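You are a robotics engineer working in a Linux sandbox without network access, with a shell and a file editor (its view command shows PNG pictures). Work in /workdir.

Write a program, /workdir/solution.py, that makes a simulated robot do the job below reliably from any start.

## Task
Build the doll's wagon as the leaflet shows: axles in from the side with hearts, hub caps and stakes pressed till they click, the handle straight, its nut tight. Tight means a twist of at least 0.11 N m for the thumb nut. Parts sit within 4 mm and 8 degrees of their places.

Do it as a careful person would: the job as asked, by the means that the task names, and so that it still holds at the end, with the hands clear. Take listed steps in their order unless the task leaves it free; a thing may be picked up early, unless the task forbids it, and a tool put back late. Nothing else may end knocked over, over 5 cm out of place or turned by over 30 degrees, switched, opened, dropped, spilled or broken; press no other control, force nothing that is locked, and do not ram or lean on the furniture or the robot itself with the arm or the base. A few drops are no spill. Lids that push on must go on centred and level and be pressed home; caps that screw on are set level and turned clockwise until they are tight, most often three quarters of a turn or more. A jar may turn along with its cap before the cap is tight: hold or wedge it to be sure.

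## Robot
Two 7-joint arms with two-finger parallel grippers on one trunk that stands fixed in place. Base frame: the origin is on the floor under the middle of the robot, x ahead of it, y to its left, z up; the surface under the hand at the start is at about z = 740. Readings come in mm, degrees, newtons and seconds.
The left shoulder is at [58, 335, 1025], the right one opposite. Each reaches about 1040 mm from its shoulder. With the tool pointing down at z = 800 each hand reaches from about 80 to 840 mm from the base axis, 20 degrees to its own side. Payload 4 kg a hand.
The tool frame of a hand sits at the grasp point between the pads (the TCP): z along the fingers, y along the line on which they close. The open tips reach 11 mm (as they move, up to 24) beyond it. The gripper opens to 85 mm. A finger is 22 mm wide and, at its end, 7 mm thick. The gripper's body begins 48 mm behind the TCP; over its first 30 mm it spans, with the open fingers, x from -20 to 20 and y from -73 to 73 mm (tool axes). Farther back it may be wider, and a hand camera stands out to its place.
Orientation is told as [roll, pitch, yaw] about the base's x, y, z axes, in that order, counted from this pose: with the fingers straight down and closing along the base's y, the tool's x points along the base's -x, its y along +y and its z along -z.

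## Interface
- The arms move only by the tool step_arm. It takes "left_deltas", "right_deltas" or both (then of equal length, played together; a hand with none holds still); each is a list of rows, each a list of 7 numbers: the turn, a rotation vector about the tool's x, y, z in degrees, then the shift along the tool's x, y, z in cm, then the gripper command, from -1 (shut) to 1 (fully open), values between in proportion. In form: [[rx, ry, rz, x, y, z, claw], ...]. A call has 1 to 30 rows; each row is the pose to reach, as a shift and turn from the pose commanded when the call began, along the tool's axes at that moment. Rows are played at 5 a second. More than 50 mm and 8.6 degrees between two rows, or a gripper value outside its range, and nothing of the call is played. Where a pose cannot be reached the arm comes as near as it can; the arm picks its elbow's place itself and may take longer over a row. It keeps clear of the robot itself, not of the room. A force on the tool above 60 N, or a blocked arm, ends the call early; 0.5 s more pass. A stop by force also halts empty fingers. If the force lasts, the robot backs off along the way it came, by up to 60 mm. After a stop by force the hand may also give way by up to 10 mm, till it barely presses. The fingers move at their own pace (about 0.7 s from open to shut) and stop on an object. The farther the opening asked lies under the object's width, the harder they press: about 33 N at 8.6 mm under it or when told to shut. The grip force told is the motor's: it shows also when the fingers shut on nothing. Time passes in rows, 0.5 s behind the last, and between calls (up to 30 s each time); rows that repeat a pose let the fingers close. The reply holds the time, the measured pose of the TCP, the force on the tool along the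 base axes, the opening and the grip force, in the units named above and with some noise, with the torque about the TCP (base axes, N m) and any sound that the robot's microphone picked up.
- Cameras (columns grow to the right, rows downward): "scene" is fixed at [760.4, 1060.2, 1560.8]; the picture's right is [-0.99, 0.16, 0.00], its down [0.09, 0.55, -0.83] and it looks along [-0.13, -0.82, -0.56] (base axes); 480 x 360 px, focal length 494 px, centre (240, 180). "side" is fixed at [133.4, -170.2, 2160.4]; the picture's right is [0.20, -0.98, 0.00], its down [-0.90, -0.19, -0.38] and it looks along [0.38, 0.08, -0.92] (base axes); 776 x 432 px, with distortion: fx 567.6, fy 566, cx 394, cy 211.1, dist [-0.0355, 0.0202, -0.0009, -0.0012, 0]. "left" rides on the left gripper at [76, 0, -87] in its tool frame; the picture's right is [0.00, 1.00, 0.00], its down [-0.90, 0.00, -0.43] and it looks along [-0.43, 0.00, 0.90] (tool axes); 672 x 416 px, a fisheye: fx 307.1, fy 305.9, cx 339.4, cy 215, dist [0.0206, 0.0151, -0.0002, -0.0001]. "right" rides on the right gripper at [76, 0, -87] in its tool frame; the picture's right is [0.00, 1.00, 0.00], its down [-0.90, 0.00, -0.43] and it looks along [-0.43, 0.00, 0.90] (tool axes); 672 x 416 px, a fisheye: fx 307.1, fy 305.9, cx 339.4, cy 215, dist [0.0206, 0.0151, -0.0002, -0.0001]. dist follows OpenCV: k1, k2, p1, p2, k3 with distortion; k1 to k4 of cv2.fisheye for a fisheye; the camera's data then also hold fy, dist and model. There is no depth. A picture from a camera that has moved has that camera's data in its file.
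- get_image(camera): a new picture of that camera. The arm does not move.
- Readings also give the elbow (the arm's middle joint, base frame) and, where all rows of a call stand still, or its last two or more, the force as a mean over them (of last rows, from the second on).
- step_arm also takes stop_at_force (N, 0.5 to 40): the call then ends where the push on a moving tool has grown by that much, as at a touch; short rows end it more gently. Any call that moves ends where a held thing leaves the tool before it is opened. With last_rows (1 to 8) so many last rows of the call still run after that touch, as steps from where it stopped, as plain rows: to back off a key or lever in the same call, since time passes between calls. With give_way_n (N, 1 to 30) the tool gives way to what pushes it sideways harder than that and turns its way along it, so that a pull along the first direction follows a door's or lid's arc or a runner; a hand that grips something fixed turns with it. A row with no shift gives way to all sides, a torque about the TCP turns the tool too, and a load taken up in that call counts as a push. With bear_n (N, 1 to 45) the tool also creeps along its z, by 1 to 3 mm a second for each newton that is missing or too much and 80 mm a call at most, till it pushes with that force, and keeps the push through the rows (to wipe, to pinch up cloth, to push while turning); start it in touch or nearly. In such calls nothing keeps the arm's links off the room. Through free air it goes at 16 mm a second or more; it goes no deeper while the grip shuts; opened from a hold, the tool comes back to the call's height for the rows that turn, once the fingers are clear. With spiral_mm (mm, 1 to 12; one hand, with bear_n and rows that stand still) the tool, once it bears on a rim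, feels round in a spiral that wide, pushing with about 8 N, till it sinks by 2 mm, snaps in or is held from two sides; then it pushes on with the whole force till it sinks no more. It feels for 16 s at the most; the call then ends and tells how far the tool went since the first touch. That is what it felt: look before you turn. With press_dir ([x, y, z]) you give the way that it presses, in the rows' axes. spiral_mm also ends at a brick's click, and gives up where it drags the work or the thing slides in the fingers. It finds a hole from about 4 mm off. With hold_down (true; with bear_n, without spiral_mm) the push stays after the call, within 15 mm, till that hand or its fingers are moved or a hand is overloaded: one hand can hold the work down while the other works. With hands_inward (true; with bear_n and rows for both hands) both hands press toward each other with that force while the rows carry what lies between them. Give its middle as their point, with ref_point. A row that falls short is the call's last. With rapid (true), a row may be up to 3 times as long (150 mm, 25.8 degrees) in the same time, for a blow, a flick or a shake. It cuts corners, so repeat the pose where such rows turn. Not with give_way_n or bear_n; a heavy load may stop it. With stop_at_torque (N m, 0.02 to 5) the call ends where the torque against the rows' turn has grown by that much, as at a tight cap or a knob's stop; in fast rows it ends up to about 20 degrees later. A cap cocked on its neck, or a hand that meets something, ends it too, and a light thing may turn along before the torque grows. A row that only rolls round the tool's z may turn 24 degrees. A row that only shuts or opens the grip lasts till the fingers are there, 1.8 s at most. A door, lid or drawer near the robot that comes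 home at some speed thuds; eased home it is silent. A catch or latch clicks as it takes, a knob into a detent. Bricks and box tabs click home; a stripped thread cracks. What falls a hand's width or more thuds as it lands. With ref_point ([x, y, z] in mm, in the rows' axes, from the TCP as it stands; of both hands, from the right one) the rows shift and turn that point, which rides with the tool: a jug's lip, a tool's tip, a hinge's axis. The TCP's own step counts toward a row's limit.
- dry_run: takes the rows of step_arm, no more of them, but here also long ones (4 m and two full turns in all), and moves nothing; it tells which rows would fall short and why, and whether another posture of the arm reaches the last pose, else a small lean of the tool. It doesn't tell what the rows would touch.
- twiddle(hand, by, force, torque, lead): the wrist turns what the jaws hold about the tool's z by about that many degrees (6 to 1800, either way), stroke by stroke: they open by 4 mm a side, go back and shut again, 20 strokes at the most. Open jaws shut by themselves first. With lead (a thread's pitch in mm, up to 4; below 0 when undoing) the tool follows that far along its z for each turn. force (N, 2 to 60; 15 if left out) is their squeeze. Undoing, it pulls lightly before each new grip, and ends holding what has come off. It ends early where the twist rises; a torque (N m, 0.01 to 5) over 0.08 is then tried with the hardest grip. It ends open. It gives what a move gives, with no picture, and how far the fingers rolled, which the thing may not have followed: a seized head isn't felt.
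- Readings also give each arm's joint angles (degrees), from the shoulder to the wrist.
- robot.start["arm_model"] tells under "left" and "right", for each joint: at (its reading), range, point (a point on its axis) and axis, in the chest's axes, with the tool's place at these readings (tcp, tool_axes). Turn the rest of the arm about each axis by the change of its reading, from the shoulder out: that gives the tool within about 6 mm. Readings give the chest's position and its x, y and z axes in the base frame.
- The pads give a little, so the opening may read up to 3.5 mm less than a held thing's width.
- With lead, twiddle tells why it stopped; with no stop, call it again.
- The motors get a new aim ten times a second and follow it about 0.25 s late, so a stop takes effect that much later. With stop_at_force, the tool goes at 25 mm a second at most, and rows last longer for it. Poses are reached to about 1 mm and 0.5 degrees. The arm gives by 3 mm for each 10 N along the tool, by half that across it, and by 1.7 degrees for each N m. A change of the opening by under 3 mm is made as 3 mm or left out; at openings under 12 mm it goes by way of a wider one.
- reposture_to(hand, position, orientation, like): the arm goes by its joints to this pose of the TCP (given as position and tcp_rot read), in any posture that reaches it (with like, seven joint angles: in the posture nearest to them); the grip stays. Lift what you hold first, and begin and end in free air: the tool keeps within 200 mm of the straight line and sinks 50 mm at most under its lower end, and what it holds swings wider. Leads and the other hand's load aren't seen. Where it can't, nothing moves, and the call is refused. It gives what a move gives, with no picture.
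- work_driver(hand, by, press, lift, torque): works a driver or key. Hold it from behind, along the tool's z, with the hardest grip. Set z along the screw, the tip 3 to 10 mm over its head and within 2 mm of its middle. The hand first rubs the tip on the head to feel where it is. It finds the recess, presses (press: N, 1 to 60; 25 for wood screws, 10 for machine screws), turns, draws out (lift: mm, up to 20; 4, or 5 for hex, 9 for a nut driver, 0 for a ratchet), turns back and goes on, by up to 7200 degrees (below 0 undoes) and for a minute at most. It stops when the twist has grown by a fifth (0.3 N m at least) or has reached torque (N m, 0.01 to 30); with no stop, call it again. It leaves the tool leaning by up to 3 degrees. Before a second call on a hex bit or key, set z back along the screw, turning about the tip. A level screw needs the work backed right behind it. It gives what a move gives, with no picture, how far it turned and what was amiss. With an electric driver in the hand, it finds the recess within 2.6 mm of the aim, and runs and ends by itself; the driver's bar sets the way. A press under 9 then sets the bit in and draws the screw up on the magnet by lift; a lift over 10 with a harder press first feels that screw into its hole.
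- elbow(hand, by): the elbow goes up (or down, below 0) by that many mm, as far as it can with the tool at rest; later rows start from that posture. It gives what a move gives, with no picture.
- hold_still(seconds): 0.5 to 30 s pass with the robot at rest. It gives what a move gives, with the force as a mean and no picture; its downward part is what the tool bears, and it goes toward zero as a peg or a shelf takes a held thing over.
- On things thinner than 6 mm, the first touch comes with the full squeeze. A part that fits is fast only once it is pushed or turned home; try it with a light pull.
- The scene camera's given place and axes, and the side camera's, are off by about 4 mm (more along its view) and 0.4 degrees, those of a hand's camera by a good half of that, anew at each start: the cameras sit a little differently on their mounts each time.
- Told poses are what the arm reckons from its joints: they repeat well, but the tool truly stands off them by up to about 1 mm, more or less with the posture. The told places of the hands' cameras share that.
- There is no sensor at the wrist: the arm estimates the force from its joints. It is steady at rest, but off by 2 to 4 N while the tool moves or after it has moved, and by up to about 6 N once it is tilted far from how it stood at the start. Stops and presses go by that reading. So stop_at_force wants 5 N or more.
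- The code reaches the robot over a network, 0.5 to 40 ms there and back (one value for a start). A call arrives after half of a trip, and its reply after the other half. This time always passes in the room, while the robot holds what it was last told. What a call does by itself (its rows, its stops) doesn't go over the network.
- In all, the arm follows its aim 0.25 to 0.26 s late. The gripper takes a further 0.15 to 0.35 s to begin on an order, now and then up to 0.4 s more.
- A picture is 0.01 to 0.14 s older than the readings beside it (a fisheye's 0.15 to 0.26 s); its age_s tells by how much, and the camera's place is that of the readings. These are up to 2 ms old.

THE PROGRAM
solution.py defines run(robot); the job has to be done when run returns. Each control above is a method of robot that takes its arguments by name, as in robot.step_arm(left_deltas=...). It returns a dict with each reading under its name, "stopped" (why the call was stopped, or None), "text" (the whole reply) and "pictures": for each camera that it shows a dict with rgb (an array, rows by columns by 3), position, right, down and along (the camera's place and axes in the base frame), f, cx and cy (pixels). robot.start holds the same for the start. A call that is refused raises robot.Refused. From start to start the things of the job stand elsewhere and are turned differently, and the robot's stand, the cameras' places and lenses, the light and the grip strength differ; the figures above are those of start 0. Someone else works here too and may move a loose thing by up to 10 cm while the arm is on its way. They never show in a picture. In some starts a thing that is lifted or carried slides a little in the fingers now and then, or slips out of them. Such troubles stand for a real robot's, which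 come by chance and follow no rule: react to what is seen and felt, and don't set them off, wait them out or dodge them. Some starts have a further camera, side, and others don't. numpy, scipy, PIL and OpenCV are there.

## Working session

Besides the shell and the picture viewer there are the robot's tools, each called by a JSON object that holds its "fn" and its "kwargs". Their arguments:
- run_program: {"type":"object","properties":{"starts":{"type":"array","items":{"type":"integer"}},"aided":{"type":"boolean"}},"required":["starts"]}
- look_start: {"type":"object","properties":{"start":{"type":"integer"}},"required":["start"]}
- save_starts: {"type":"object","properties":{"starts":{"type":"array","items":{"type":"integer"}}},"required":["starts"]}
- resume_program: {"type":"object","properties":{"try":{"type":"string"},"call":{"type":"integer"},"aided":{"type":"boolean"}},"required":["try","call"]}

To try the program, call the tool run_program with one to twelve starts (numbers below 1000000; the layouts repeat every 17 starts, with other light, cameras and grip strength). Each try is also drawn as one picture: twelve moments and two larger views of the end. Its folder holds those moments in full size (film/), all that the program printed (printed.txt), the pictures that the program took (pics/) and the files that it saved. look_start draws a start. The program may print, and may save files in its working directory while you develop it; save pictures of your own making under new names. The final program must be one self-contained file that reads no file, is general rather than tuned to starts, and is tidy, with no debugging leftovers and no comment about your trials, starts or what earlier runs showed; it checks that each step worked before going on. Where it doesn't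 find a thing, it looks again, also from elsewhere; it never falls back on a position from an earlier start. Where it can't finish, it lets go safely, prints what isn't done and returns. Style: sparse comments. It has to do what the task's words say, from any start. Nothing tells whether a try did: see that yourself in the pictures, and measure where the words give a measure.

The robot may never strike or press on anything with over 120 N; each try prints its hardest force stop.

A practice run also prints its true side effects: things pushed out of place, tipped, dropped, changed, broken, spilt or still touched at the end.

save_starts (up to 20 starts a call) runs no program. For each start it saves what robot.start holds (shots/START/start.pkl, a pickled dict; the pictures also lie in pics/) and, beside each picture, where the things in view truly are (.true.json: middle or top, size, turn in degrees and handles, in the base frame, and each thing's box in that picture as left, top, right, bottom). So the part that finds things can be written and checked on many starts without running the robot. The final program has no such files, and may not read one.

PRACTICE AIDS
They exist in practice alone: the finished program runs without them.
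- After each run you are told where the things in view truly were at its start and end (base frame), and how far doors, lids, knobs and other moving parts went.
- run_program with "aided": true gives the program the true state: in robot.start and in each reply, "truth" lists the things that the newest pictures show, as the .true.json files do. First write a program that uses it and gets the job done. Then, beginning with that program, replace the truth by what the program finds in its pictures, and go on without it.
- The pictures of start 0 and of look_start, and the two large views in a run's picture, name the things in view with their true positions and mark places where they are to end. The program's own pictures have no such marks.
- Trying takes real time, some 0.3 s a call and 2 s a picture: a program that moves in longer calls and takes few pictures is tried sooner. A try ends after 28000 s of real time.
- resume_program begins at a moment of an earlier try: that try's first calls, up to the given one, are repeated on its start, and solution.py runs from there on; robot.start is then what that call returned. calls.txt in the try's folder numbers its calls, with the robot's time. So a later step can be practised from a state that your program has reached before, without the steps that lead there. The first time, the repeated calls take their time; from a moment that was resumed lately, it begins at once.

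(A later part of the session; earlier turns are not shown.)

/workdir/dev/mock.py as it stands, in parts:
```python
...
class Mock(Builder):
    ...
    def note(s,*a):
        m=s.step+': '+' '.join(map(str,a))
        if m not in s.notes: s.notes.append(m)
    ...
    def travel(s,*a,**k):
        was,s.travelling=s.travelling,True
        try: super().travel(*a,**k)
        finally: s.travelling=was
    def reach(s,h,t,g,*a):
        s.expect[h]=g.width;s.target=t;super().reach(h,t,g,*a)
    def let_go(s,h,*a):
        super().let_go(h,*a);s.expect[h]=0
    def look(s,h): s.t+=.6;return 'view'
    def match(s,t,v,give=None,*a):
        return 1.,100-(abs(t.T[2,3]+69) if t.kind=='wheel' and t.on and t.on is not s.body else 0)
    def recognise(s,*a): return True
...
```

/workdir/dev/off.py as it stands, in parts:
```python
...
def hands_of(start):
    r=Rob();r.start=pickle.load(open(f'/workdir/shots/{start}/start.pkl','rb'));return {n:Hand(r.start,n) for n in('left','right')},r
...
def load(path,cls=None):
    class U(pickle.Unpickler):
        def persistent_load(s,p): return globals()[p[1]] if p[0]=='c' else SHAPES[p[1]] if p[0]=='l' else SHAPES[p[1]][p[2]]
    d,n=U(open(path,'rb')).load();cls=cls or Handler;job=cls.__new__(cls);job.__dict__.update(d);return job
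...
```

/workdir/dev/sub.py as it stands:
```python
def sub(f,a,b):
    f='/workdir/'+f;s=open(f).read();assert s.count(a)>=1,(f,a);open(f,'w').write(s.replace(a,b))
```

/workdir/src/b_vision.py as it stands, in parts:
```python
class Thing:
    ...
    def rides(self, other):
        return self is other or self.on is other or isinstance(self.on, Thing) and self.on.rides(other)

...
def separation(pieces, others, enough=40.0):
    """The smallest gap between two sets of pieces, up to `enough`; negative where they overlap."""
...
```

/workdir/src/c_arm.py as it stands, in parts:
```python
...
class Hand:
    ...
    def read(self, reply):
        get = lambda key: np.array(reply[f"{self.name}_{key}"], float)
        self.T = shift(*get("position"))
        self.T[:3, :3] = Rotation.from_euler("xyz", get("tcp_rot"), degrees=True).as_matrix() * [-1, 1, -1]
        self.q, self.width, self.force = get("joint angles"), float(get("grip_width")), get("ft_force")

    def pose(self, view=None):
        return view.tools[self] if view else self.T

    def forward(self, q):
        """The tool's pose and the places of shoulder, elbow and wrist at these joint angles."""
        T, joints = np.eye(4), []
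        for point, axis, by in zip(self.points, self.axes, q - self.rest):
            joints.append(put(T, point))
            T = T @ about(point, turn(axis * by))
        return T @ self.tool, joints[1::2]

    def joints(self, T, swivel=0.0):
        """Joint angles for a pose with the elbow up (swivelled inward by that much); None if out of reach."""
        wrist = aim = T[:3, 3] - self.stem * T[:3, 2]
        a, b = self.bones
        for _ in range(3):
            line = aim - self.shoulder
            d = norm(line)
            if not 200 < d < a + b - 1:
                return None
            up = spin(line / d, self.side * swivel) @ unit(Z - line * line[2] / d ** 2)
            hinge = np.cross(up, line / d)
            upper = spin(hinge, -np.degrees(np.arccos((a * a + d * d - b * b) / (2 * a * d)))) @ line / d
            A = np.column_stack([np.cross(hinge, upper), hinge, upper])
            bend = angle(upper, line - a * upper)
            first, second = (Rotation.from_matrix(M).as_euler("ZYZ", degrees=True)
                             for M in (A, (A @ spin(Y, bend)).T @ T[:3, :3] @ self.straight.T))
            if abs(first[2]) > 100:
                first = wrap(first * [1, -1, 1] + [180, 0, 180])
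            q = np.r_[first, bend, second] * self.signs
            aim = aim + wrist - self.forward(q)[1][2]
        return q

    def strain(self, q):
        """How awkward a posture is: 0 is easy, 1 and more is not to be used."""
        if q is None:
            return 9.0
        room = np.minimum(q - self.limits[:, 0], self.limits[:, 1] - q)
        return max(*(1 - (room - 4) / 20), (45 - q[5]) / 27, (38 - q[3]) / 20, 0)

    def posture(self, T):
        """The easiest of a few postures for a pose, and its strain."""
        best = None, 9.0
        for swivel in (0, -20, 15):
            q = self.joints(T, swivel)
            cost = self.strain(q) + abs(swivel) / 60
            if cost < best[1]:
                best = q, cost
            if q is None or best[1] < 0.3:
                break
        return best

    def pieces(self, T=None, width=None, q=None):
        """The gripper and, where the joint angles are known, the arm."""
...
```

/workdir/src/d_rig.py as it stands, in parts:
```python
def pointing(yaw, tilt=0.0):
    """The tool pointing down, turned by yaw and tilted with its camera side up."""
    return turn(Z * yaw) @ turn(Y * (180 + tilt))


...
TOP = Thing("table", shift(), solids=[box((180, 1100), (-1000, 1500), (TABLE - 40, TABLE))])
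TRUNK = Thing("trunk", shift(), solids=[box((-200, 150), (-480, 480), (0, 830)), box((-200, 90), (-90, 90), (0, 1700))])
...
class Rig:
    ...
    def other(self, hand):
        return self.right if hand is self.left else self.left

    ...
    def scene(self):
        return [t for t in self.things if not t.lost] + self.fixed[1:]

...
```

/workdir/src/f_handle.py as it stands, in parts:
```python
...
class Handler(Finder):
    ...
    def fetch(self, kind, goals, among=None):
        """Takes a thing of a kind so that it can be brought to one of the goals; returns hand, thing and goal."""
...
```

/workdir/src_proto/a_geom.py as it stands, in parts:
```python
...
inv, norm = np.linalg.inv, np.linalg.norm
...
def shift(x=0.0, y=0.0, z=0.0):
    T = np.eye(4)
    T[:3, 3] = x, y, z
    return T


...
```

```bash
cd /workdir && cat src/g_build.py
```

```text
# ---------------------------------------------------------------- building

HEART_SIDE, FAR_SIDE = -HALF_WIDTH, HALF_WIDTH
SEATED, HOME = -6.5, -9.0
RAILS = [("long rail", shift(0, y, 12)) for y in (-42, 42)] + [
    ("short rail", shift(x, 0, 22) @ turn(Z * 90)) for x in (-87, 87)]
TIGHT = 0.17
TAPS = [np.zeros(3)] + [r * spin(Z, a)[0] for r, first in ((1, 0), (2, 30)) for a in range(first, 360, 60)]

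CARRY = [Grip((-62, 0, -56), Z, s * Y, 22, 30, 20) for s in (1, -1)]
TONGUE = Grip((158, 0, -35), *leaning(Z, -X, 60), 24, 12, 20)
CROSSBAR = Grip((94, 0, 4.5), *leaning(-Z, -X, 40), 48, 9, 16)
UPRIGHT = shift(7, 0, -DECK) @ OVER     # the body after it is turned over, in its frame before that


def bore(x, y, way=1):
    """The pose of something on the line of an axle that points to the far side, or with way -1 back."""
    return frame((x, y, AXLE_DEPTH), way * Y, -Z)


def bolster(x):
    return Grip((x, 28, -56), *leaning(Z, Y, -30), 22, 18, 20)


def buffer(x, y, camera):
    """The tool with its shut fingers across the line of an axle."""
    return frame((x, y, AXLE_DEPTH), Z, camera * Y) @ shift(0, 0, 8 - tip_of(0))


# For each stage of the upturned body: its best place, the room it needs, and poses the left and right hand must take.
FOOT = [box((-112, 112), (-67, 67), (-60, 0)), box((100, 182), (-22, 22), (-60, 0))]
STAGES = {
    "axles": ((490, -150, 0),
              FOOT + [box((-95, 95), (-165, -55), (-75, -13)), box((-85, 85), (-245, -55), (-110, -28))],
              [buffer(x, -92, 1) for x in AXLES], [bolster(x).T for x in AXLES]),
    "wheels": ((490, -150, 180), FOOT + [box((-105, 105), (-125, 140), (-75, -11))],
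               [buffer(x, 62, -1) for x in AXLES], [buffer(x, -92, -1) for x in AXLES]),
    "upright": ((480, -160, 90), [box((-130, 262), (-95, 95), (-70, 0))],
                [TONGUE.T, UPRIGHT @ shift(*STUD) @ CROSSBAR.T, frame((94, 42, -125), Z, X)],
                [frame((149, 0, -70), Z, -X), frame((-80, 42, -125), Z, -X)]),
}


class Builder(Handler):
    """The steps of the leaflet."""

    def __init__(self, robot):
        super().__init__(robot)
        self.places, self.fast, self.overview, self.inspected = {}, set(), None, False

    def choose_places(self):
        """Picks for each stage a place within easy reach from which few parts have to be moved."""
        fixed = [p for t in self.of("rack", "cradle", "block", "wheel", "axle") + self.fixed for p in t.pieces()]
        staying = self.loose("stake", "cap", "nut", *FLATS)
        for name, ((x, y, yaw), room, *poses) in STAGES.items():
            options = []
            for dx, dy, turned in itertools.product(range(-60, 61, 20), range(-140, 101, 20), range(-20, 21, 10)):
                P = level(x + dx, y + dy, yaw + turned) @ OVER
                zone = [(s, P) for s in room]
                if separation(fixed, zone, 0) >= 0:
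                    inside = [t for t in staying if separation(t.pieces(), zone, 0) < 0]
                    options.append((np.hypot(dx, dy) / 80 + abs(turned) / 30 + 0.5 * len(inside), P, inside))
            best = np.inf,
            for cost, P, inside in sorted(options, key=lambda option: option[0]):
                if cost < best[0]:
                    cost += sum(self.cost(h, P @ T, 40, fixed) for h, some in zip(self.hands, poses) for T in some)
                    best = min(best, (cost, P, inside), key=lambda option: option[0])
            if best[0] == np.inf:
                raise Trouble("there is no room to work")
            self.places[name], self.zones[name] = best[1], [(s, best[1]) for s in room]
            staying = [t for t in staying if t not in best[2]]

    def upright(self):
        return self.body.pose()[2, 2] > 0.9

    def stage(self, name):
        """Clears the place of a stage and brings the body there."""
        body = self.body
        if self.upright():
            self.zones = {name: [(s, body.pose() @ inv(UPRIGHT)) for s in STAGES["upright"][1]]}
            return self.clear(self.zones[name])
        self.zones = {key: self.zones[key] for key in itertools.dropwhile(name.__ne__, self.zones)}
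        self.clear(self.zones[name])
        away = inv(self.places[name]) @ body.pose()
        if norm(away[:3, 3]) > 12 or norm(turn_of(away)) > 6 or body.propped:
            choice = self.plan(body, self.takes(body, self.hands, CARRY), [self.places[name]])
            if choice is None:
                raise Trouble("the body cannot be carried")
            _, hand, grip, goal = choice
            self.take(hand, body, grip)
            self.set_down(hand, body, goal)

    def see_body(self, hand):
        """Measures where the body stands, from well above."""
        body, before = self.body, self.body.middle()
        stances = [(hand.side * yaw, tilt) for tilt in (0, 15) for yaw in (90, 60, 120, 30)]
        self.overview = self.look_at(hand, before + Z * 20, 250, stances)
        if self.overview is None:
            raise Trouble("the wagon cannot be looked at")
        if not self.check(body, [self.overview], least=0.7) or norm(body.middle() - before) > 3:
            body.lost = not self.recognise(body, [self.overview], before, 50)
        if body.lost or norm(body.middle() - before) > 25:
            raise Trouble("the wagon is not where it was")

    def in_hand(self, thing, views):
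        """Measures how a thing sits in the fingers, since it may have slid."""
        before = thing.T
        if not self.check(thing, views, (2, 0.4, 2, 0.7, 4, 0.7), least=0.45) or norm((thing.T - before)[:3, 3]) > 2:
            if not self.check(thing, views, (8, 0.4, 8, 0.7, 15, 0.7), 24, 0.45):
                raise Trouble(f"the {thing.kind} sits askew in the fingers")

    def present(self, hand, thing, place, more=()):
        """Brings a held thing to a place in the body's frame and measures both again from there."""
        self.travel(hand, self.body.pose() @ place @ inv(thing.T), steady=thing.kind == "axle")
        hand.busy = True
        views, before = [self.look(hand), *more], self.body.T
        if not self.check(self.body, views, least=0.3) or norm((self.body.T - before)[:3, 3]) > 7:
            self.body.T, self.body.lost = before, True
            raise Trouble("the wagon is not where it was")
        self.body.T = before
        self.check(self.body, [*views, self.overview], (3, 3, 0, 0, 0, 2), 5, 0.3)
        self.in_hand(thing, views)

    def insert(self, hand, thing, goal, way, start, slack, spread=2.0):
        """Slides a held thing `start` mm along `way` to its goal; where it butts, it tries round about."""
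        across = frame((0, 0, 0), way, np.roll(way, 1) + 0.1)
        for tap in TAPS:
            T = shift(*put(across, tap * spread)) @ goal @ inv(thing.T)
            self.settle(hand, shift(*-way * start) @ T)
            self.line(hand, T, 1.5 if start < 20 else 2.5, stop_at_force=5)
            if (T - hand.T)[:3, 3] @ way < slack:
                return
            self.line(hand, shift(*-way * (start + 4)) @ T, 8)
        raise Trouble(f"the {thing.kind} does not go in")

    def release(self, hand, thing, place, back=HOVER):
        thing.on, thing.T = self.body, place
        self.let_go(hand, back)
        self.confirm(thing, [self.look(hand)])

    def sits(self, thing, views):
        place = thing.T
        seen = self.check(thing, views, (3, 3, 3, 4, 4, 4), 8, 0.45) and norm(put(thing.T - place, thing.centre)) < 5
        thing.T = place
        return seen

    def confirm(self, thing, views):
        """Makes sure that a fitted part is at its place: if it is not seen there, that it lies nowhere else."""
        place = thing.T
        if self.sits(thing, views) or self.sits(thing, self.watch(thing.middle(), distance=220)):
            return
        expected = thing.middle()
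        thing.move_to(None)
        try:
            self.locate(thing)
            astray = norm(thing.middle() - expected) > 5
        except Trouble:
            astray = False
        if astray:
            self.fast.discard(thing)
            raise Trouble(f"the {thing.kind} is not at its place")
        thing.on, thing.T, thing.lost = self.body, place, False

    def part(self, kind, place):
        """The part that is fitted at a place of the body, or None."""
        return next((t for t in self.of(kind) if t.on is self.body and norm((t.T - place)[:3, 3]) < 15), None)

    def press(self, ways, most):
        """Pushes on with these hands, each its way, till something clicks."""
        clicks = self.clicks
        for _ in range(0, most, 2):
            if self.lines({hand: shift(*2 * way) @ hand.aim for hand, way in ways.items()}, 2) or self.clicks > clicks:
                break
        return self.clicks > clicks

    def wheel_on_axle(self):
        """An axle in the left hand with a wheel on it, speared in the rack unless one is on it already."""
        left = self.left
        around = self.obstacles(left, self.of("axle"))
        spears = []
        for wheel, s in itertools.product(self.loose("wheel"), (1, -1)):
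            way = s * unit(wheel.pose()[:3, 2] * [1, 1, 0])
            goal = frame(wheel.middle() + 21 * way, way, Z)
            path = [(solid, goal @ shift(0, 0, -40)) for solid in SHAPES["axle"]]
            if abs(wheel.pose()[2, 2]) < 0.3 and separation(path, around, 4) >= 4:
                spears.append((goal, wheel))
        for axle, wheel in itertools.product(self.loose("axle"), self.loose("wheel")):
            x, y, z = put(inv(axle.pose()), wheel.middle())
            if np.hypot(x, y) < 9 and -SHAFT < z < 0:
                wheel.on, wheel.T = axle, shift(0, 0, z)
        laden = [t for t in self.loose("axle") if len(self.load(t)) > 1]
        if laden:
            _, axle, _ = self.fetch("axle", [self.body.pose() @ shift(0, 0, -60) @ bore(0, -70)], laden)
            return axle, next(t for t in self.things if t.on is axle)
        _, axle, goal = self.fetch("axle", [goal for goal, _ in spears])
        wheel = next(wheel for T, wheel in spears if T is goal)
        self.travel(left, shift(0, 0, 45) @ goal @ shift(0, 0, -43) @ inv(axle.T))
        view, before = self.look(left), wheel.middle()
        wheel.lost = not self.check(wheel, [view], (5, 5, 0.1, 1, 1, 5))
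        if wheel.lost:
            raise Trouble("the wheel is not where it was")
        self.in_hand(axle, [view])
        self.insert(left, axle, shift(*wheel.middle() - before) @ goal, goal[:3, 2], 34, 14, 3)
        wheel.on, wheel.T = axle, shift(0, 0, -21)
        self.settle(left, shift(0, 0, 25) @ left.aim @ turn(Y * 6))
        self.lift(left, 70)
        return axle, wheel

    def fit_axle(self, x):
        left, right, body = *self.hands, self.body
        self.stage("axles")
        axle, wheel = self.wheel_on_axle()
        held = inv(axle.T)[2, 3] + 10
        self.travel(left, body.pose() @ shift(0, 0, -110) @ bore(x, -75) @ inv(axle.T) @ turn(Y * 5), steady=True)
        left.busy = True
        for by in (33, -36):
            self.settle(left, left.aim @ turn(Y * by))
        self.see_body(right)
        self.grip(right, 55)
        self.travel(right, body.pose() @ bolster(x).T @ HOVER)
        right.busy = True
        self.travel(left, body.pose() @ shift(0, 0, -40) @ bore(x, HEART_SIDE - 15) @ inv(axle.T), steady=True)
        views, seen = [self.look(left), self.look(right)], []
        for z in range(-SHAFT + 7, 0, 8):
            wheel.T = shift(0, 0, z)
            seen.append((self.match(wheel, views, (1, 1, 5, 3, 3, 0))[::-1], z))
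        (_, share), z = max(seen)
        wheel.T = shift(0, 0, z)
        if share < 0.4:
            wheel.move_to(None)
            wheel.lost = True
            raise Trouble("the wheel is not on the axle")
        self.in_hand(axle, views)

        self.reach(right, body, bolster(x))
        right.opening = 50
        self.check(body, [self.look(left)], (3, 3, 0, 0, 0, 2), 8, 0.3)
        way, depth = body.pose()[:3, 1], -held - 28
        self.insert(left, axle, body.pose() @ bore(x, HEART_SIDE + 18), way, 22, 8)
        self.line(left, shift(*way * (depth - 18)) @ left.aim, 5, stop_at_force=8)
        axle.move_to(body)
        wheel.move_to(body)
        self.let_go(left)
        axle.T, wheel.T = bore(x, HEART_SIDE - 14 + SHAFT), bore(x, HEART_SIDE - 7) @ shift(-1.5)
        self.push_home(left, x, SHAFT - 14 - depth)
        self.lift(left, 60)
        left.busy = False
        self.let_go(right)
        self.see_body(right)
        self.confirm(wheel, [self.overview])

    def push_home(self, hand, x, out=0.0):
        """Pushes an axle that stands out by so much home with the shut fingers, which stay behind its head."""
        def behind(gap):
            return self.body.pose() @ buffer(x, HEART_SIDE - 37 - gap, hand.side)

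        self.grip(hand, 0)
        self.travel(hand, shift(0, 0, 50) @ behind(out + 20))
        hand.busy = True
        self.settle(hand, behind(out + 20))
        for gap, pace, force in ((6, 5, 9), (0.5, 2, 6)):
            self.line(hand, behind(gap), pace, stop_at_force=force)
        if norm((hand.T - behind(0))[:3, 3]) > 6:
            raise Trouble("the axle does not slide home")

    def slip_on(self, kind, x, y, start, slack):
        """Puts a wheel or a cap on the far end of an axle, which the right hand backs."""
        left, right = self.hands
        self.stage("wheels")
        places = [bore(x, y, -1) @ turn(Z * a) for a in (0, 180)]
        goals = [self.body.pose() @ place for place in places]
        _, thing, goal = self.fetch(kind, goals)
        place = places[goal is goals[1]]
        self.see_body(right)
        self.push_home(right, x)
        self.present(left, thing, shift(0, start + 20, -22) @ place)
        self.insert(left, thing, self.body.pose() @ place, -self.body.pose()[:3, 1], start, slack)
        return thing

    def fit_wheel(self, x):
        wheel = self.slip_on("wheel", x, FAR_SIDE + 8, 31, 12)
        self.release(self.left, wheel, bore(x, FAR_SIDE + 8, -1) @ shift(-1.5))
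        self.lift(self.right, 60)

    def fit_cap(self, x):
        left, right, body = *self.hands, self.body
        cap = self.part("cap", bore(x, FAR_SIDE + 15))
        if cap:
            self.see_body(right)
            self.push_home(right, x)
        else:
            cap = self.slip_on("cap", x, FAR_SIDE + 14, 17, 5.5)
            self.release(left, cap, bore(x, FAR_SIDE + 16, -1))
        self.grip(left, 0)
        outside, way = body.pose() @ buffer(x, FAR_SIDE + 51, -1), body.pose()[:3, 1]
        self.travel(left, shift(0, 0, 50) @ outside)
        self.settle(left, outside)
        self.line(left, shift(*-way * 8) @ outside, 3, stop_at_force=6)
        starts = {left: shift(*way * 7) @ left.aim, right: shift(*-way * 7) @ right.aim}
        self.lines({left: shift(*-way * 6) @ left.aim, right: shift(*way * 6) @ right.aim}, 2)
        clicked = self.press({left: -way, right: way}, 20)
        self.lines(starts, 3)
        self.lines({hand: shift(0, 0, 60) @ hand.aim for hand in starts}, 20)
        for hand in starts:
            hand.busy, hand.free = False, hand.aim
        if not clicked:
            self.see_body(left)
            self.confirm(cap, [self.overview])
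            raise Trouble("the hub cap did not click")
        self.fast.add(cap)

    def turn_over(self):
        """Stands the wagon on its rear end by the tongue, turns it about and lets it down on its wheels."""
        left, body = self.left, self.body
        self.stage("upright")
        self.take(left, body, TONGUE, height=0)
        start, tool = body.pose(), inv(body.T)
        ahead, point = unit(start[:3, 0] * [1, 1, 0]), np.array([158, 0, -35])
        axis, pivot = np.cross(ahead, Z), put(start, point)
        hull = np.vstack([put(inv(start) @ T, s.corners) for t in self.load(body) for s, T in t.pieces()])

        def tipped(degrees, gap=0.0, spun=True):
            P = shift(*-ahead * 110 * spun) @ about(pivot, turn(Z * 180 * spun) @ turn(axis * degrees)) @ start
            return shift(0, 0, TABLE + gap - put(P, hull)[:, 2].min()) @ P

        if self.play({left: [tipped(68 * s, 1.5, False) @ tool for s in eased(18)]}):
            raise Trouble("the wagon could not be raised")
        self.lift(left, 40)
        self.travel(left, tipped(68, 40) @ tool, steady=True)
        self.settle(left, tipped(90, 30) @ tool)
        self.line(left, tipped(90, 8) @ tool, 10, stop_at_force=10)
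        self.line(left, tipped(90, -1) @ tool, 2, stop_at_force=6)
        self.play({left: [shift(*ahead * 258 * np.sin(np.radians(25 * s))) @ tipped(90 + 25 * s) @ tool
                          for s in eased(8)]}, stop_at_force=15)
        T, hinge = left.aim, put(left.aim @ body.T, point)
        self.play({left: [shift(0, 0, put(tipped(115 + 65 * s), point)[2] - hinge[2])
                          @ about(hinge, turn(axis * 10 * s)) @ T for s in eased(24)]})
        body.on, body.T = None, start @ UPRIGHT
        self.let_go(left)
        self.locate(body)
        if not self.upright():
            raise Trouble("the wagon did not come down on its wheels")

    def fetch_for(self, kind, places):
        """Clears the space round the wagon and takes a part for one of these places on it."""
        self.stage("upright")
        goals = [self.body.pose() @ place for place in places]
        hand, thing, goal = self.fetch(kind, goals)
        return hand, thing, next(place for place, T in zip(places, goals) if T is goal)

    def seat_stake(self, corner):
        hand, stake, place = self.fetch_for("stake", twins("stake", frame((*corner, HOME), -Z, X)))
        other, body = self.other(hand), self.body
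        self.see_body(other)
        T = body.pose() @ shift(0, 0, 40) @ place @ inv(stake.T)
        if separation(hand.pieces(T, 30, hand.posture(T)[0]), other.pieces(), 40) < 40:
            self.park(other)
        self.travel(hand, T)
        hand.busy = True
        stances = [(heading(T[:3, 2]) + a, tilt) for tilt in (-20, 0, 15) for a in (90, -90, 60, -60, 120, -120)]
        side = self.look_at(other, put(body.pose(), (*corner, 10)), 200, stances)
        self.present(hand, stake, shift(0, 0, 40) @ place, [side] if side else [])
        self.insert(hand, stake, body.pose() @ place, -Z, 13, 5, 1.8)
        self.release(hand, stake, shift(0, 0, SEATED - HOME) @ place)

    def press_stakes(self, y):
        """Presses the front and the rear stake of a side home, each hand keeping the wagon down for the other."""
        self.stage("upright")
        self.see_body(self.right)
        pair = sorted((self.part("stake", shift(x, y, HOME)) for x in (-87, 87)), key=lambda t: -t.middle()[1])
        for stake in pair:
            self.confirm(stake, [self.overview])
        tops, overs = [put(t.pose(), (0, 0, -48)) for t in pair], {}
        for hand, top in zip(self.hands, tops):
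            self.grip(hand, 0)
            outward, around = unit(top - np.mean(tops, 0)), self.obstacles(hand, pair)
            poses = [frame(top + Z * (tip_of(0) + 5), -Z, spin(Z, a) @ outward) for a in (0, -30, 30, -60, 60, -90, 90)]
            overs[hand] = min(poses, key=lambda T: round(self.cost(hand, T, 0, around), 1))
            self.travel(hand, shift(0, 0, 30) @ overs[hand])
            hand.busy = True
        self.lines(overs, 15)
        clicks = self.clicks
        self.lines({hand: shift(0, 0, -12) @ T for hand, T in overs.items()}, 2)
        for hand, stake in zip(self.hands, pair):
            if stake not in self.fast and self.press({hand: -Z}, 22):
                self.fast.add(stake)
            self.line(hand, shift(0, 0, -12) @ overs[hand], 4)
        if self.clicks - clicks > 1:
            self.fast.update(pair)
        self.lines({hand: shift(0, 0, 3) @ T for hand, T in overs.items()}, 3)
        self.lines({hand: shift(0, 0, 50) @ T for hand, T in overs.items()}, 20)
        for hand, stake in zip(self.hands, pair):
            hand.busy, hand.free = False, hand.aim
            stake.T = shift(0, 0, HOME - stake.T[2, 3]) @ stake.T
        if not self.fast.issuperset(pair):
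            raise Trouble("a stake did not click")

    def fit_rail(self, kind, place):
        hand, rail, place = self.fetch_for(kind, twins(kind, place))
        self.see_body(self.other(hand))
        self.present(hand, rail, shift(0, 0, 60 - place[2, 3]) @ place)
        self.insert(hand, rail, shift(0, 0, -0.5) @ self.body.pose() @ place, -Z, 43.5 - place[2, 3], 7)
        self.release(hand, rail, place)

    def fit_handle(self):
        left, right, body = *self.hands, self.body
        _, handle, place = self.fetch_for("handle", [shift(*STUD)])
        self.see_body(right)
        self.grip(right, 0)
        deck = body.pose() @ frame((-50, 0, tip_of(0)), -Z, -X)
        self.travel(right, shift(0, 0, 55) @ deck)
        right.busy = True
        self.settle(right, shift(0, 0, 4) @ deck)
        self.line(right, shift(0, 0, -7) @ deck, 2)
        self.present(left, handle, shift(0, 0, 45) @ place)
        T = body.pose() @ place @ inv(handle.T)
        self.settle(left, shift(0, 0, 26) @ T)
        self.line(left, shift(0, 0, 14) @ T, 1.5, stop_at_force=5)
        if (left.T - T)[2, 3] > 16.5:
            self.play({left: [left.aim] * 3}, bear_n=8, spiral_mm=4)
            left.aim = left.T
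        self.line(left, shift(0, 0, (T - left.aim)[2, 3] - 0.5) @ left.aim, 2.5, stop_at_force=6)
        if (left.T - T)[2, 3] > 5:
            raise Trouble("the handle does not go on its stud")
        handle.on, handle.T = body, place
        self.let_go(left)
        self.lift(right, 60)
        right.busy = False
        self.see_handle(right)

    def see_handle(self, hand):
        """Measures how the handle hangs on its stud."""
        handle = self.part("handle", shift(*STUD))
        self.see_body(hand)
        before = handle.T
        for droop, swing in itertools.product((8, 0), (0, -12, 12)):
            handle.T = shift(*STUD) @ shift(0, 0, droop / 4) @ turn(Z * swing) @ turn(Y * droop)
            if self.check(handle, [self.overview], (1, 1, 2, 2, 6, 10), 12, 0.6) and norm(handle.T[:2, 3] - STUD[:2]) < 4:
                return handle
        handle.T = before
        self.confirm(handle, [self.overview])
        return handle

    def hold_handle(self):
        """The left hand takes the handle by its crossbar and holds it level and straight."""
        left, handle = self.left, self.see_handle(self.left)
        self.reach(left, handle, CROSSBAR, (2, 2, 3, 2, 10, 10))
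        left.busy, left.opening, handle.T = True, CROSSBAR.opening, shift(*STUD)
        self.line(left, handle.pose() @ CROSSBAR.T, 3)

    def fit_nut(self):
        left, right, body = *self.hands, self.body
        nut = self.part("nut", shift(*STUD) @ shift(0, 0, 12))
        if nut:
            self.hold_handle()
        else:
            _, nut, place = self.fetch_for("nut", [shift(*STUD) @ shift(0, 0, 16)])
            self.hold_handle()
            self.present(right, nut, shift(0, 0, 40) @ place)
            T = body.pose() @ place @ inv(nut.T)
            self.settle(right, shift(0, 0, 10) @ T)
            self.line(right, T, 1.5, stop_at_force=6)
            self.play({right: [shift(*2.5 * np.sin(np.pi * s) * spin(Z, 1080 * s)[0]) @ right.aim
                               for s in np.linspace(0, 1, 28)]})
            nut.on, nut.T = body, place
        self.screw(nut)
        self.let_go(right)
        self.let_go(left)

    def screw(self, nut):
        """Turns the nut in strokes short enough to keep the fingers off the front rail, till it is tight."""
        right = self.right
        self.grip(right, 36)
        for stroke in range(60):
            T = self.body.pose() @ frame(put(nut.T, (0, 0, 7 + tip_of(24))), -Z, -X) @ turn(Z * -35)
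            if norm((T - right.T)[:3, 3]) > 20:
                self.travel(right, T @ HOVER)
            self.line(right, T, 25)
            if stroke == 3 and not self.sits(nut, [self.look(self.left), self.look(right)]):
                self.let_go(right)
                self.let_go(self.left)
                self.confirm(nut, [self.look(self.left)])
                raise Trouble("the nut was not seen on its stud")
            reply = self.call("twiddle", hand="right", by=70, lead=1.25, torque=TIGHT)
            right.aim, right.claw, right.opening = right.T, 36 / 42.5 - 1, 38
            if "torque asked for" in (reply["stopped"] or ""):
                nut.T = shift(0, 0, STUD[2] + 9 - nut.T[2, 3]) @ nut.T
                self.fast.add(nut)
                return
            nut.T = shift(0, 0, -0.24 * (nut.T[2, 3] > STUD[2] + 9)) @ nut.T
        raise Trouble("the nut does not get tight")

    def inspect(self):
        views = []
        for hand in self.hands:
            self.see_body(hand)
            views.append(self.overview)
        for thing in [t for t in self.things if t.on is self.body and t.kind != "axle"]:
            self.confirm(thing, views)
        self.inspected = True

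    def steps(self):
        """The steps that are still to do, in the leaflet's order, as (name, method, arguments)."""
        ends, sides = dict(zip(AXLES, ("front", "rear"))), {42: "left", -42: "right"}
        for x, end in ends.items():
            if not self.part("axle", bore(x, HEART_SIDE - 14 + SHAFT)):
                yield f"{end} axle", self.fit_axle, x
        for x, end in ends.items():
            if not self.part("wheel", bore(x, FAR_SIDE + 7)):
                yield f"second {end} wheel", self.fit_wheel, x
        for x, end in ends.items():
            if self.part("cap", bore(x, FAR_SIDE + 15)) not in self.fast:
                yield f"{end} hub cap", self.fit_cap, x
        if not self.upright():
            yield "turning the wagon over", self.turn_over
        for x, y in CORNERS:
            if not self.part("stake", shift(x, y, HOME)):
                yield f"{'front' if x > 0 else 'rear'} {sides[y]} stake", self.seat_stake, (x, y)
        for y, side in sides.items():
            if any(self.part("stake", shift(x, y, HOME)) not in self.fast for x in (-87, 87)):
                yield f"pressing the {side} stakes", self.press_stakes, y
        for name, (kind, place) in zip(("right", "left", "rear", "front"), RAILS):
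            if not self.part(kind, place):
                yield f"{name} rail", self.fit_rail, kind, place
        if not self.part("handle", shift(*STUD)):
            yield "handle", self.fit_handle
        if self.part("nut", shift(*STUD) @ shift(0, 0, 12)) not in self.fast:
            yield "thumb nut", self.fit_nut
        if not self.inspected:
            yield "last check", self.inspect

    def build(self):
        failures = {}
        for name, step, *arguments in iter(lambda: next(self.steps(), None), None):
            self.daring = 0.6 * failures.get(name, 0)
            try:
                step(*arguments)
                for hand in self.hands:
                    hand.busy = False
            except Trouble as trouble:
                while trouble:
                    print(f"{name}: {trouble}")
                    failures[name] = failures.get(name, 0) + 1
                    if failures[name] > 7:
                        return
                    trouble = self.attempt(self.tidy_up)

    @staticmethod
    def attempt(action, *arguments):
        """Does something; returns the trouble it ran into, if any."""
        try:
            action(*arguments)
        except Trouble as trouble:
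            return trouble
        return None
```

```bash
cd /workdir && cat dev/off.py dev/maps.py lg; grep -n "cap" dev/xlib.py | head -40; python3 - <<'E'
import json,glob
f=sorted(glob.glob('/workdir/shots/0/pics/*side*.true.json')+glob.glob('/workdir/shots/0/*side*.true.json'))[0]
d=json.load(open(f))
d=d['things'] if isinstance(d,dict) else d
for t in d: print({k:v for k,v in t.items() if k not in('box',)})
E
```

```text
import sys,pickle,json,glob,time,os,warnings
src=''.join(open(f).read() for f in sorted(glob.glob('/workdir/src/[a-y]_*.py')))
exec(compile(src,'lib','exec'))
np.set_printoptions(precision=2,suppress=True,linewidth=170)
class Rob: pass
def hands_of(start):
    r=Rob();r.start=pickle.load(open(f'/workdir/shots/{start}/start.pkl','rb'));return {n:Hand(r.start,n) for n in('left','right')},r
def old_views(run,start):
    H,r=hands_of(start);V=[]
    for n in H: V.append(View(H[n],r.start['pictures'][n],H.values()));V[-1].tag='start'
    for l in pickle.load(open(f'/workdir/runs/{run}/log.pkl','rb')):
        for h in H.values():
            if h.name+'_position' in l['o']: h.read(l['o'])
        v=View(H[l['hand']],l['pic'],H.values());v.tag=l['tag'];V.append(v)
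    return H,V
def truth(start):
    T={}
    for f in glob.glob(f'/workdir/shots/{start}/pics/*.true.json'):
        for t in json.load(open(f))['things']: T[t['name'],tuple(t['centre'])]=t
    return list(T.values())
def draw(v,things,others,scale=3,crop=True,reach=2,pad=25):
    im=cv2.resize(np.clip(v.rgb[...,::-1]*190,0,255).astype(np.uint8),None,fx=scale,fy=scale,interpolation=cv2.INTER_CUBIC);U=[]
    for t in things:
        P,out,tg,found,idx=v.edges(t,[p for o in others if o is not t for p in o.pieces(v)],reach)
        uv=v.project(put(t.pose(v),P));U.append(uv)
        for u,n,g,f in zip(uv,out,tg,found):
            e=g-u@n;c=(0,255,0) if f and abs(e)<1.3 else (255,0,255)
            cv2.circle(im,tuple(((u+.5)*scale*16-8).astype(int)),16,c,-1,cv2.LINE_AA,4)
    U=np.vstack(U)
    if crop and len(U):
        a=np.maximum(U.min(0)-pad,0).astype(int)*scale;b=(U.max(0)+pad).astype(int)*scale;im=im[a[1]:b[1],a[0]:b[0]]
    return im[::-1,::-1].copy()
def sheet(ims,f='/workdir/v/a.png',W=1800):
    rows=[[]]
    for i in ims:
        if sum(k.shape[1]+4 for k in rows[-1])+i.shape[1]>W and rows[-1]: rows.append([])
        rows[-1].append(i)
    rows=[np.hstack([cv2.copyMakeBorder(i,0,max(k.shape[0] for k in r)+4-i.shape[0],0,4,0) for i in r]) for r in rows]
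    w=max(r.shape[1] for r in rows);cv2.imwrite(f,np.vstack([cv2.copyMakeBorder(r,0,0,0,w-r.shape[1],0) for r in rows]))
def pic_views(run,start):
    H,r=hands_of(start);V=[]
    for f in sorted(glob.glob(f'/workdir/runs/{run}/pics/*_left.json')+glob.glob(f'/workdir/runs/{run}/pics/*_right.json')):
        p=json.load(open(f));p['rgb']=cv2.imread(f[:-4]+'png')[...,::-1];h=H[f[:-5].split('_')[-1]]
        h.T=frame(p['position'],p['along'],p['right'])@inv(MOUNT);h.q=None;V.append(View(h,p,[h]))
    return H,V
def load(path,cls=None):
    class U(pickle.Unpickler):
        def persistent_load(s,p): return globals()[p[1]] if p[0]=='c' else SHAPES[p[1]] if p[0]=='l' else SHAPES[p[1]][p[2]]
    d,n=U(open(path,'rb')).load();cls=cls or Handler;job=cls.__new__(cls);job.__dict__.update(d);return job
def why(job,h,t,G,poses):
  for g in G:
    for P in poses:
      for T in (P@g.T,P@g.T@HOVER):
        q,s=h.posture(T);pc=h.pieces(T,g.opening,q)
        gaps={o.kind+str(i):round(separation(pc,o.pieces(),12),1) for i,o in enumerate(job.things+job.fixed+[TOP])}
        print(T[:3,3],None if q is None else q.round(),round(s,2),{k:float(v) for k,v in gaps.items() if v<12})
exec(open('/workdir/dev/off.py').read())
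COL=dict(red=(40,40,220),wood=(120,190,230),black=(30,30,30),yellow=(0,220,240),white=(255,255,255),blue=(220,90,20),brass=(0,150,200),brown=(40,80,130),pale=(190,220,240),hole=(0,0,0),steel=(128,128,128),paper=(200,200,200),rods=(200,120,240),finger=(90,160,90),arm=(160,200,160))
def topmap(things,title='',S=.55,extra=[]):
    im=np.full((int(760*S),int(1100*S),3),170,np.uint8)
    px=lambda p:(np.c_[(480-p[:,1])*S,(980-p[:,0])*S]*16).astype(np.int32)
    for x in range(300,1000,100): cv2.line(im,(0,int((980-x)*S)),(2000,int((980-x)*S)),(150,150,150));cv2.putText(im,str(x),(0,int((980-x)*S)),0,.3,(0,0,0))
    for y in range(-600,500,100): cv2.line(im,(int((480-y)*S),0),(int((480-y)*S),2000),(150,150,150));cv2.putText(im,str(y),(int((480-y)*S),im.shape[0]-3),0,.3,(0,0,0))
    P=[p for t in things for p in t.pieces()]+extra
    for s,T in sorted(P,key=lambda p:put(p[1],p[0].corners)[:,2].max()):
        h=cv2.convexHull(px(put(T,s.corners)))
        if s.colour in('finger','arm'): cv2.polylines(im,[h],True,COL[s.colour],1,cv2.LINE_AA,4)
        else: cv2.fillConvexPoly(im,h,COL.get(s.colour,(110,110,110)),cv2.LINE_AA,4)
    cv2.putText(im,title,(30,14),0,.5,(0,0,255),1);return im
if __name__=='__main__':
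    ims=[]
    for d in sorted(glob.glob('/workdir/runs/03[67]_*')):
        job=load(d+'/mark_survey.pkl');n=int(d.split('start')[1]);ims.append(topmap(job.things+job.fixed[1:],str(n)))
        errs=[]
        for t in truth(n):
            c=np.array(t['centre'][:2]);e=min((norm(x.middle()[:2]-c),x.kind) for x in job.things)
            if e[0]>2.5: errs.append((t['name'],round(e[0],1),e[1]))
        print(n,errs)
    sheet(ims,W=1900)
#!/bin/bash
# lg run [pattern]: compact log
f=$(ls -d /workdir/runs/$1* | head -1)/log.txt
sed -e 's/ q \[[^]]*\]//' -e 's/  */ /g' -e "s/{'stopped in row[^}]*}//" -e 's/the force on the tool changed by as much as was asked.*/FORCE/' $f | grep -E "${2:-.}" | cut -c1-${3:-170}
57:def docap(job,cap,x):
62:            k=job.cost(L,cap.pose()@g.T,34,job.obstacles(L))+job.cost(L,cap.pose()@g.T@HOVER,34,job.obstacles(L))
65:        job.take(L,cap,g);job.lift(L,60);peek(job,[cap],[job.look(L)]);L.busy=True
66:        T=lambda gap:aligned(cap,put(body.pose(),(x,82+gap,-44)),-body.pose()[:3,1])
67:        job.travel(L,shift(0,0,25)@T(30));v=job.look(L);job.check(body,[v]);peek(job,[cap]+[t for t in job.things if t.on is body and abs(t.T[0,3]-x)<5 and t.T[1,3]>0],[v])
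68:        job.settle(L,T(4));log('seat',job.line(L,T(-13),1.5,stop_at_force=5),L.T[:3,3]-T(0)[:3,3]);tru(job,'cap','axle','body')
69:        job.let_go(L,34);cap.on=body;cap.T=frame((x,73,-44),-Y,Z);peek(job,[cap],[job.look(L)])
77:        duo(job,{L:shift(*n*7)@A,R:shift(*-n*7)@B},3);tru(job,'cap','axle','body','wheel')
78:        job.lift(L,60);job.lift(R,60);R.busy=False;v=job.look(L);job.check(body,[v]);peek(job,[cap],[v])
{'name': 'doll wagon body', 'centre': [614.0, -65.0, 768.0], 'size': [272.0, 110.0, 56.0], 'yaw': 93.0, 'tilt': 180, 'foot_top_z': [740.0, 796.0]}
{'name': 'wagon axle', 'centre': [657.0, 260.0, 761.0], 'size': [18.0, 18.0, 163.0], 'yaw': -174.0, 'tilt': 90, 'foot_top_z': [750.0, 772.0]}
{'name': 'wagon wheel', 'centre': [468.0, 244.0, 774.0], 'size': [56.0, 56.0, 14.0], 'yaw': -74.0, 'tilt': 90, 'foot_top_z': [744.0, 803.0]}
{'name': 'wagon wheel', 'centre': [491.0, 168.0, 774.0], 'size': [56.0, 56.0, 14.0], 'yaw': -74.0, 'tilt': 90, 'foot_top_z': [744.0, 803.0]}
{'name': 'wagon axle', 'centre': [701.0, 264.0, 761.0], 'size': [18.0, 18.0, 163.0], 'yaw': -174.0, 'tilt': 90, 'foot_top_z': [750.0, 772.0]}
{'name': 'wagon wheel', 'centre': [522.0, 260.0, 774.0], 'size': [56.0, 56.0, 14.0], 'yaw': -74.0, 'tilt': 90, 'foot_top_z': [744.0, 803.0]}
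{'name': 'wagon wheel', 'centre': [544.0, 183.0, 774.0], 'size': [56.0, 56.0, 14.0], 'yaw': -74.0, 'tilt': 90, 'foot_top_z': [744.0, 803.0]}
{'name': 'long side rail', 'centre': [481.0, -10.0, 745.0], 'size': [200.0, 22.0, 10.0], 'yaw': 82.0, 'tilt': 0, 'foot_top_z': [740.0, 750.0]}
{'name': 'short end rail', 'centre': [764.0, -351.0, 745.0], 'size': [110.0, 22.0, 10.0], 'yaw': 170.0, 'tilt': 0, 'foot_top_z': [740.0, 750.0]}
{'name': 'long side rail', 'centre': [535.0, -422.0, 745.0], 'size': [200.0, 22.0, 10.0], 'yaw': 41.0, 'tilt': 0, 'foot_top_z': [740.0, 750.0]}
{'name': 'short end rail', 'centre': [796.0, -465.0, 745.0], 'size': [110.0, 22.0, 10.0], 'yaw': 66.0, 'tilt': 0, 'foot_top_z': [740.0, 750.0]}
{'name': 'wagon handle', 'centre': [627.0, -285.0, 744.0], 'size': [112.0, 48.0, 9.0], 'yaw': -21.0, 'tilt': 0, 'foot_top_z': [740.0, 749.0]}
{'name': 'hub cap', 'centre': [792.0, 281.0, 746.0], 'size': [18.0, 18.0, 13.0], 'yaw': -40.0, 'tilt': 0, 'foot_top_z': [740.0, 753.0]}
{'name': 'hub cap', 'centre': [789.0, 204.0, 746.0], 'size': [18.0, 18.0, 13.0], 'yaw': 96.0, 'tilt': 0, 'foot_top_z': [740.0, 753.0]}
{'name': 'corner stake', 'centre': [659.0, 120.0, 748.0], 'size': [17.0, 17.0, 48.0], 'yaw': -23.0, 'tilt': 98, 'foot_top_z': [734.0, 761.0]}
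{'name': 'corner stake', 'centre': [495.0, -133.0, 748.0], 'size': [17.0, 17.0, 48.0], 'yaw': -82.0, 'tilt': 98, 'foot_top_z': [734.0, 761.0]}
```

```bash
cd /workdir && sed -n 55,80p dev/xlib.py; python3 - <<'E'
import json,glob
d=json.load(open(glob.glob('/workdir/shots/0/pics/*side*.true.json')[0]))
print(d.keys())
print(sorted({t['name'] for f in glob.glob('/workdir/shots/0/pics/*.true.json') for t in json.load(open(f))['things']}))
E
```

```text
    n=max(rows_for(h.aim,T,step) for h,T in goals.items())
    return job.play({h:[between(h.aim,T,s) for s in eased(n)] for h,T in goals.items()},**o)
def docap(job,cap,x):
        L,R=job.hands;body=job.body
        best=np.inf,None
        for a in range(0,360,20):
            u=turn(Z*a)[:3,0];z,c=leaning(Z,u,45);g=Grip((0,0,-1.5),z,c,17.6,0,16,aside=11)
            k=job.cost(L,cap.pose()@g.T,34,job.obstacles(L))+job.cost(L,cap.pose()@g.T@HOVER,34,job.obstacles(L))
            if k<best[0]: best=k,g
        k,g=best;back(job,x)
        job.take(L,cap,g);job.lift(L,60);peek(job,[cap],[job.look(L)]);L.busy=True
        T=lambda gap:aligned(cap,put(body.pose(),(x,82+gap,-44)),-body.pose()[:3,1])
        job.travel(L,shift(0,0,25)@T(30));v=job.look(L);job.check(body,[v]);peek(job,[cap]+[t for t in job.things if t.on is body and abs(t.T[0,3]-x)<5 and t.T[1,3]>0],[v])
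        job.settle(L,T(4));log('seat',job.line(L,T(-13),1.5,stop_at_force=5),L.T[:3,3]-T(0)[:3,3]);tru(job,'cap','axle','body')
        job.let_go(L,34);cap.on=body;cap.T=frame((x,73,-44),-Y,Z);peek(job,[cap],[job.look(L)])
        job.grip(L,0)
        def at(gap): return body.pose()@frame((x,87+11+gap,-44),Z,-Y)@shift(0,0,8-tip_of(0))
        job.travel(L,shift(0,0,50)@at(8));job.settle(L,at(8));job.line(L,at(0),3,stop_at_force=6)
        n=body.pose()[:3,1];A,B=L.aim,R.aim
        for d in (8,10,12,14,16,18,20):
            duo(job,{L:shift(*-n*d)@A,R:shift(*n*d)@B},2);log('press',d,L.T[:3,3]-A[:3,3],R.T[:3,3]-B[:3,3],L.force,R.force,job.reply.get('heard'))
            if job.reply.get('heard'): break
        duo(job,{L:shift(*n*7)@A,R:shift(*-n*7)@B},3);tru(job,'cap','axle','body','wheel')
        job.lift(L,60);job.lift(R,60);R.busy=False;v=job.look(L);job.check(body,[v]);peek(job,[cap],[v])
def flip(job):
        L,R=job.hands;body=job.body;P=np.array([158,0,-35.])
dict_keys(['time_s', 'things'])
['corner stake', 'doll wagon body', 'hub cap', 'long side rail', 'short end rail', 'wagon axle', 'wagon handle', 'wagon wheel']
```

```bash
cd /workdir && python3 - <<'E'
exec(open('dev/sub.py').read())
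sub('src/g_build.py','goals = [self.body.pose() @ place for place in places]\n        _, thing, goal = self.fetch(kind, goals)','goals = [self.body.pose() @ shift(0, 4) @ place for place in places]\n        _, thing, goal = self.fetch(kind, goals)')
E
cat > /tmp/prof.py <<'E'
import sys,cProfile,pstats
sys.argv=['x','0']
g={'__name__':'__main__'}
cProfile.runctx(open('/workdir/dev/mock.py').read(),g,g,'/tmp/p.out')
pstats.Stats('/tmp/p.out').sort_stats('cumtime').print_stats(28)
E
OMP_NUM_THREADS=1 timeout 550 python3 /tmp/prof.py 2>&1 | cut -c1-150 | grep -v '^$'
```

```text
===== 0
{'axles': (490, -150, 0), 'wheels': (490, -150, 180), 'upright': (480, -160, 80)}
front axle: no clear way
front right stake: no clear way
front right stake: no clear way
front right stake: no clear way
front right stake: no clear way
front right stake: no clear way
front right stake: no clear way
front right stake: no clear way
front right stake: no clear way
front axle: reposture
front axle: HIT left table -2
front axle: HIT left wheel -7
rear axle: reposture
rear axle: HIT left wheel -6
0 left 10 relays 4 sim 987 cpu 120
Thu Dec 24 14:51:09 2026    /tmp/p.out
         104474056 function calls (104224270 primitive calls) in 121.058 seconds
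   Ordered by: cumulative time
   List reduced from 2383 to 28 due to restriction <28>
   ncalls  tottime  percall  cumtime  percall filename:lineno(function)
    385/1    0.012    0.000  121.165  121.165 {built-in method builtins.exec}
        1    0.001    0.001  116.724  116.724 lib:1809(build)
        3    0.001    0.000   84.185   28.062 lib:1486(fit_axle)
     4092    0.165    0.000   83.136    0.020 lib:1092(takes)
    13552    0.147    0.000   82.652    0.006 lib:678(cost)
     8940    0.059    0.000   81.822    0.009 lib:1087(stance)
        4    0.003    0.001   77.512   19.378 <string>:76(move_aside)
        4    0.004    0.001   77.509   19.377 lib:1207(move_aside)
       19    0.001    0.000   76.993    4.052 lib:1353(stage)
       19    0.001    0.000   75.031    3.949 lib:1226(clear)
    28811    3.680    0.000   63.748    0.002 lib:559(joints)
    15964    0.188    0.000   63.582    0.004 lib:588(posture)
    48611    4.180    0.000   35.037    0.001 lib:206(separation)
   107067    3.449    0.000   25.358    0.000 lib:551(forward)
       18    0.002    0.000   24.916    1.384 lib:1234(fetch)
    99/84    0.005    0.000   23.859    0.284 <string>:63(travel)
        4    0.003    0.001   23.856    5.964 lib:1194(place_for)
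    99/84    0.012    0.000   23.855    0.284 lib:783(travel)
14134/6622    0.010    0.000   23.120    0.003 {built-in method builtins.any}
      512    0.007    0.000   23.101    0.045 lib:1201(<genexpr>)
       99    0.021    0.000   22.230    0.225 lib:756(way)
   240969    6.480    0.000   21.132    0.000 lib:573(<genexpr>)
       11    0.001    0.000   19.946    1.813 lib:1628(seat_stake)
       11    0.001    0.000   17.071    1.552 lib:1621(fetch_for)
     5230    0.045    0.000   13.957    0.003 lib:762(gap)
       26    0.001    0.000   13.564    0.522 lib:1138(take)
      470    0.005    0.000   13.559    0.029 {built-in method builtins.all}
```

```bash
cd /workdir && python3 - <<'E'
exec(open('dev/sub.py').read())
sub('src/c_arm.py','def joints(self, T, swivel=0.0):','def joints(self, T, swivel=0.0, passes=2):')
sub('src/c_arm.py','''        for _ in range(3):
            line = aim - self.shoulder
''','''        q = None
        for _ in range(passes):
            aim = aim if q is None else aim + wrist - self.forward(q)[1][2]
            line = aim - self.shoulder
''')
sub('src/c_arm.py','''            aim = aim + wrist - self.forward(q)[1][2]
        return q''','''        return q''')
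sub('src/c_arm.py','def posture(self, T):','def posture(self, T, passes=2):')
sub('src/c_arm.py','q = self.joints(T, swivel)\n','q = self.joints(T, swivel, passes)\n')
sub('dev/mock.py','''        try: super().travel(*a,**k)
''','''        try: super().travel(*a,**k)
        except Trouble as e:
            h,T=a[:2];q=h.posture(T)[0];st=[f.name+str(f.lineno) for f in traceback.extract_stack()[-5:-1]]
            if q is not None:
                ld=[(x,T@inv(h.T)@P) for t in s.load(h) for x,P in t.pieces()];w=max(h.width,42.5*(h.claw+1))
                G=lambda P:{o.kind:round(g) for o in s.scene()+[TOP,TRUNK] if not o.rides(h) and (g:=separation(P,o.pieces(),12))<12}|{'other':round(separation(P,s.other(h).pieces(),99))}
                s.note(e,h.name,st,'from',h.T[:3,3].round(),h.q.round(),G(h.pieces()),'to',T[:3,3].round(),q.round(),G(h.pieces(T,w,q)),'load',G(ld),s.other(h).busy)
            raise
''')
E
cat > /tmp/t.py <<'E'
exec(open('/workdir/dev/off.py').read())
H,r=hands_of(0);h=H['left'];rng=np.random.default_rng(0)
for i in range(8):
    T=shift(rng.uniform(350,700),rng.uniform(-200,400),780)@pointing(rng.uniform(0,300),rng.uniform(-30,50))
    print([ (None if q is None else (round(norm(h.forward(q)[0][:3,3]-T[:3,3]),1),round(h.strain(q),2))) for q in (h.joints(T,0,p) for p in (1,2,3))])
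E
python3 /tmp/t.py; OMP_NUM_THREADS=1 python3 dev/mock.py 0 | cut -c1-420 | uniq
```

```text
[(np.float64(6.1), np.float64(0.32)), (np.float64(0.1), np.float64(0.34)), (np.float64(0.2), np.float64(0.34))]
[(np.float64(5.9), np.float64(1.61)), (np.float64(0.2), np.float64(1.61)), (np.float64(0.2), np.float64(1.61))]
[(np.float64(6.5), 0), (np.float64(0.3), 0), (np.float64(0.3), 0)]
[None, None, None]
[(np.float64(6.5), 0), (np.float64(0.2), 0), (np.float64(0.2), 0)]
[(np.float64(5.9), 0), (np.float64(0.2), 0), (np.float64(0.2), 0)]
[None, None, None]
[(np.float64(6.6), 0), (np.float64(0.2), 0), (np.float64(0.2), 0)]
===== 0
{'axles': (490, -150, 0), 'wheels': (490, -150, 180), 'upright': (480, -160, 80)}
front axle: no clear way
front axle: reposture
front axle: no clear way right ['<module>97', 'build1815', 'fit_axle1498'] from [ 516. -133.  932.] [23. 31.  0. 86. -0. 63. 97.] {'other': 15} to [ 552. -214.  858.] [ -5.  40.   0.  95. -38.  54. -60.] {'other': 99} load {'other': 99} True
front axle: HIT left table -2
front axle: HIT left wheel -7
rear axle: reposture
rear axle: HIT left wheel -6
0 left 0 relays 6 sim 1717 cpu 60
```

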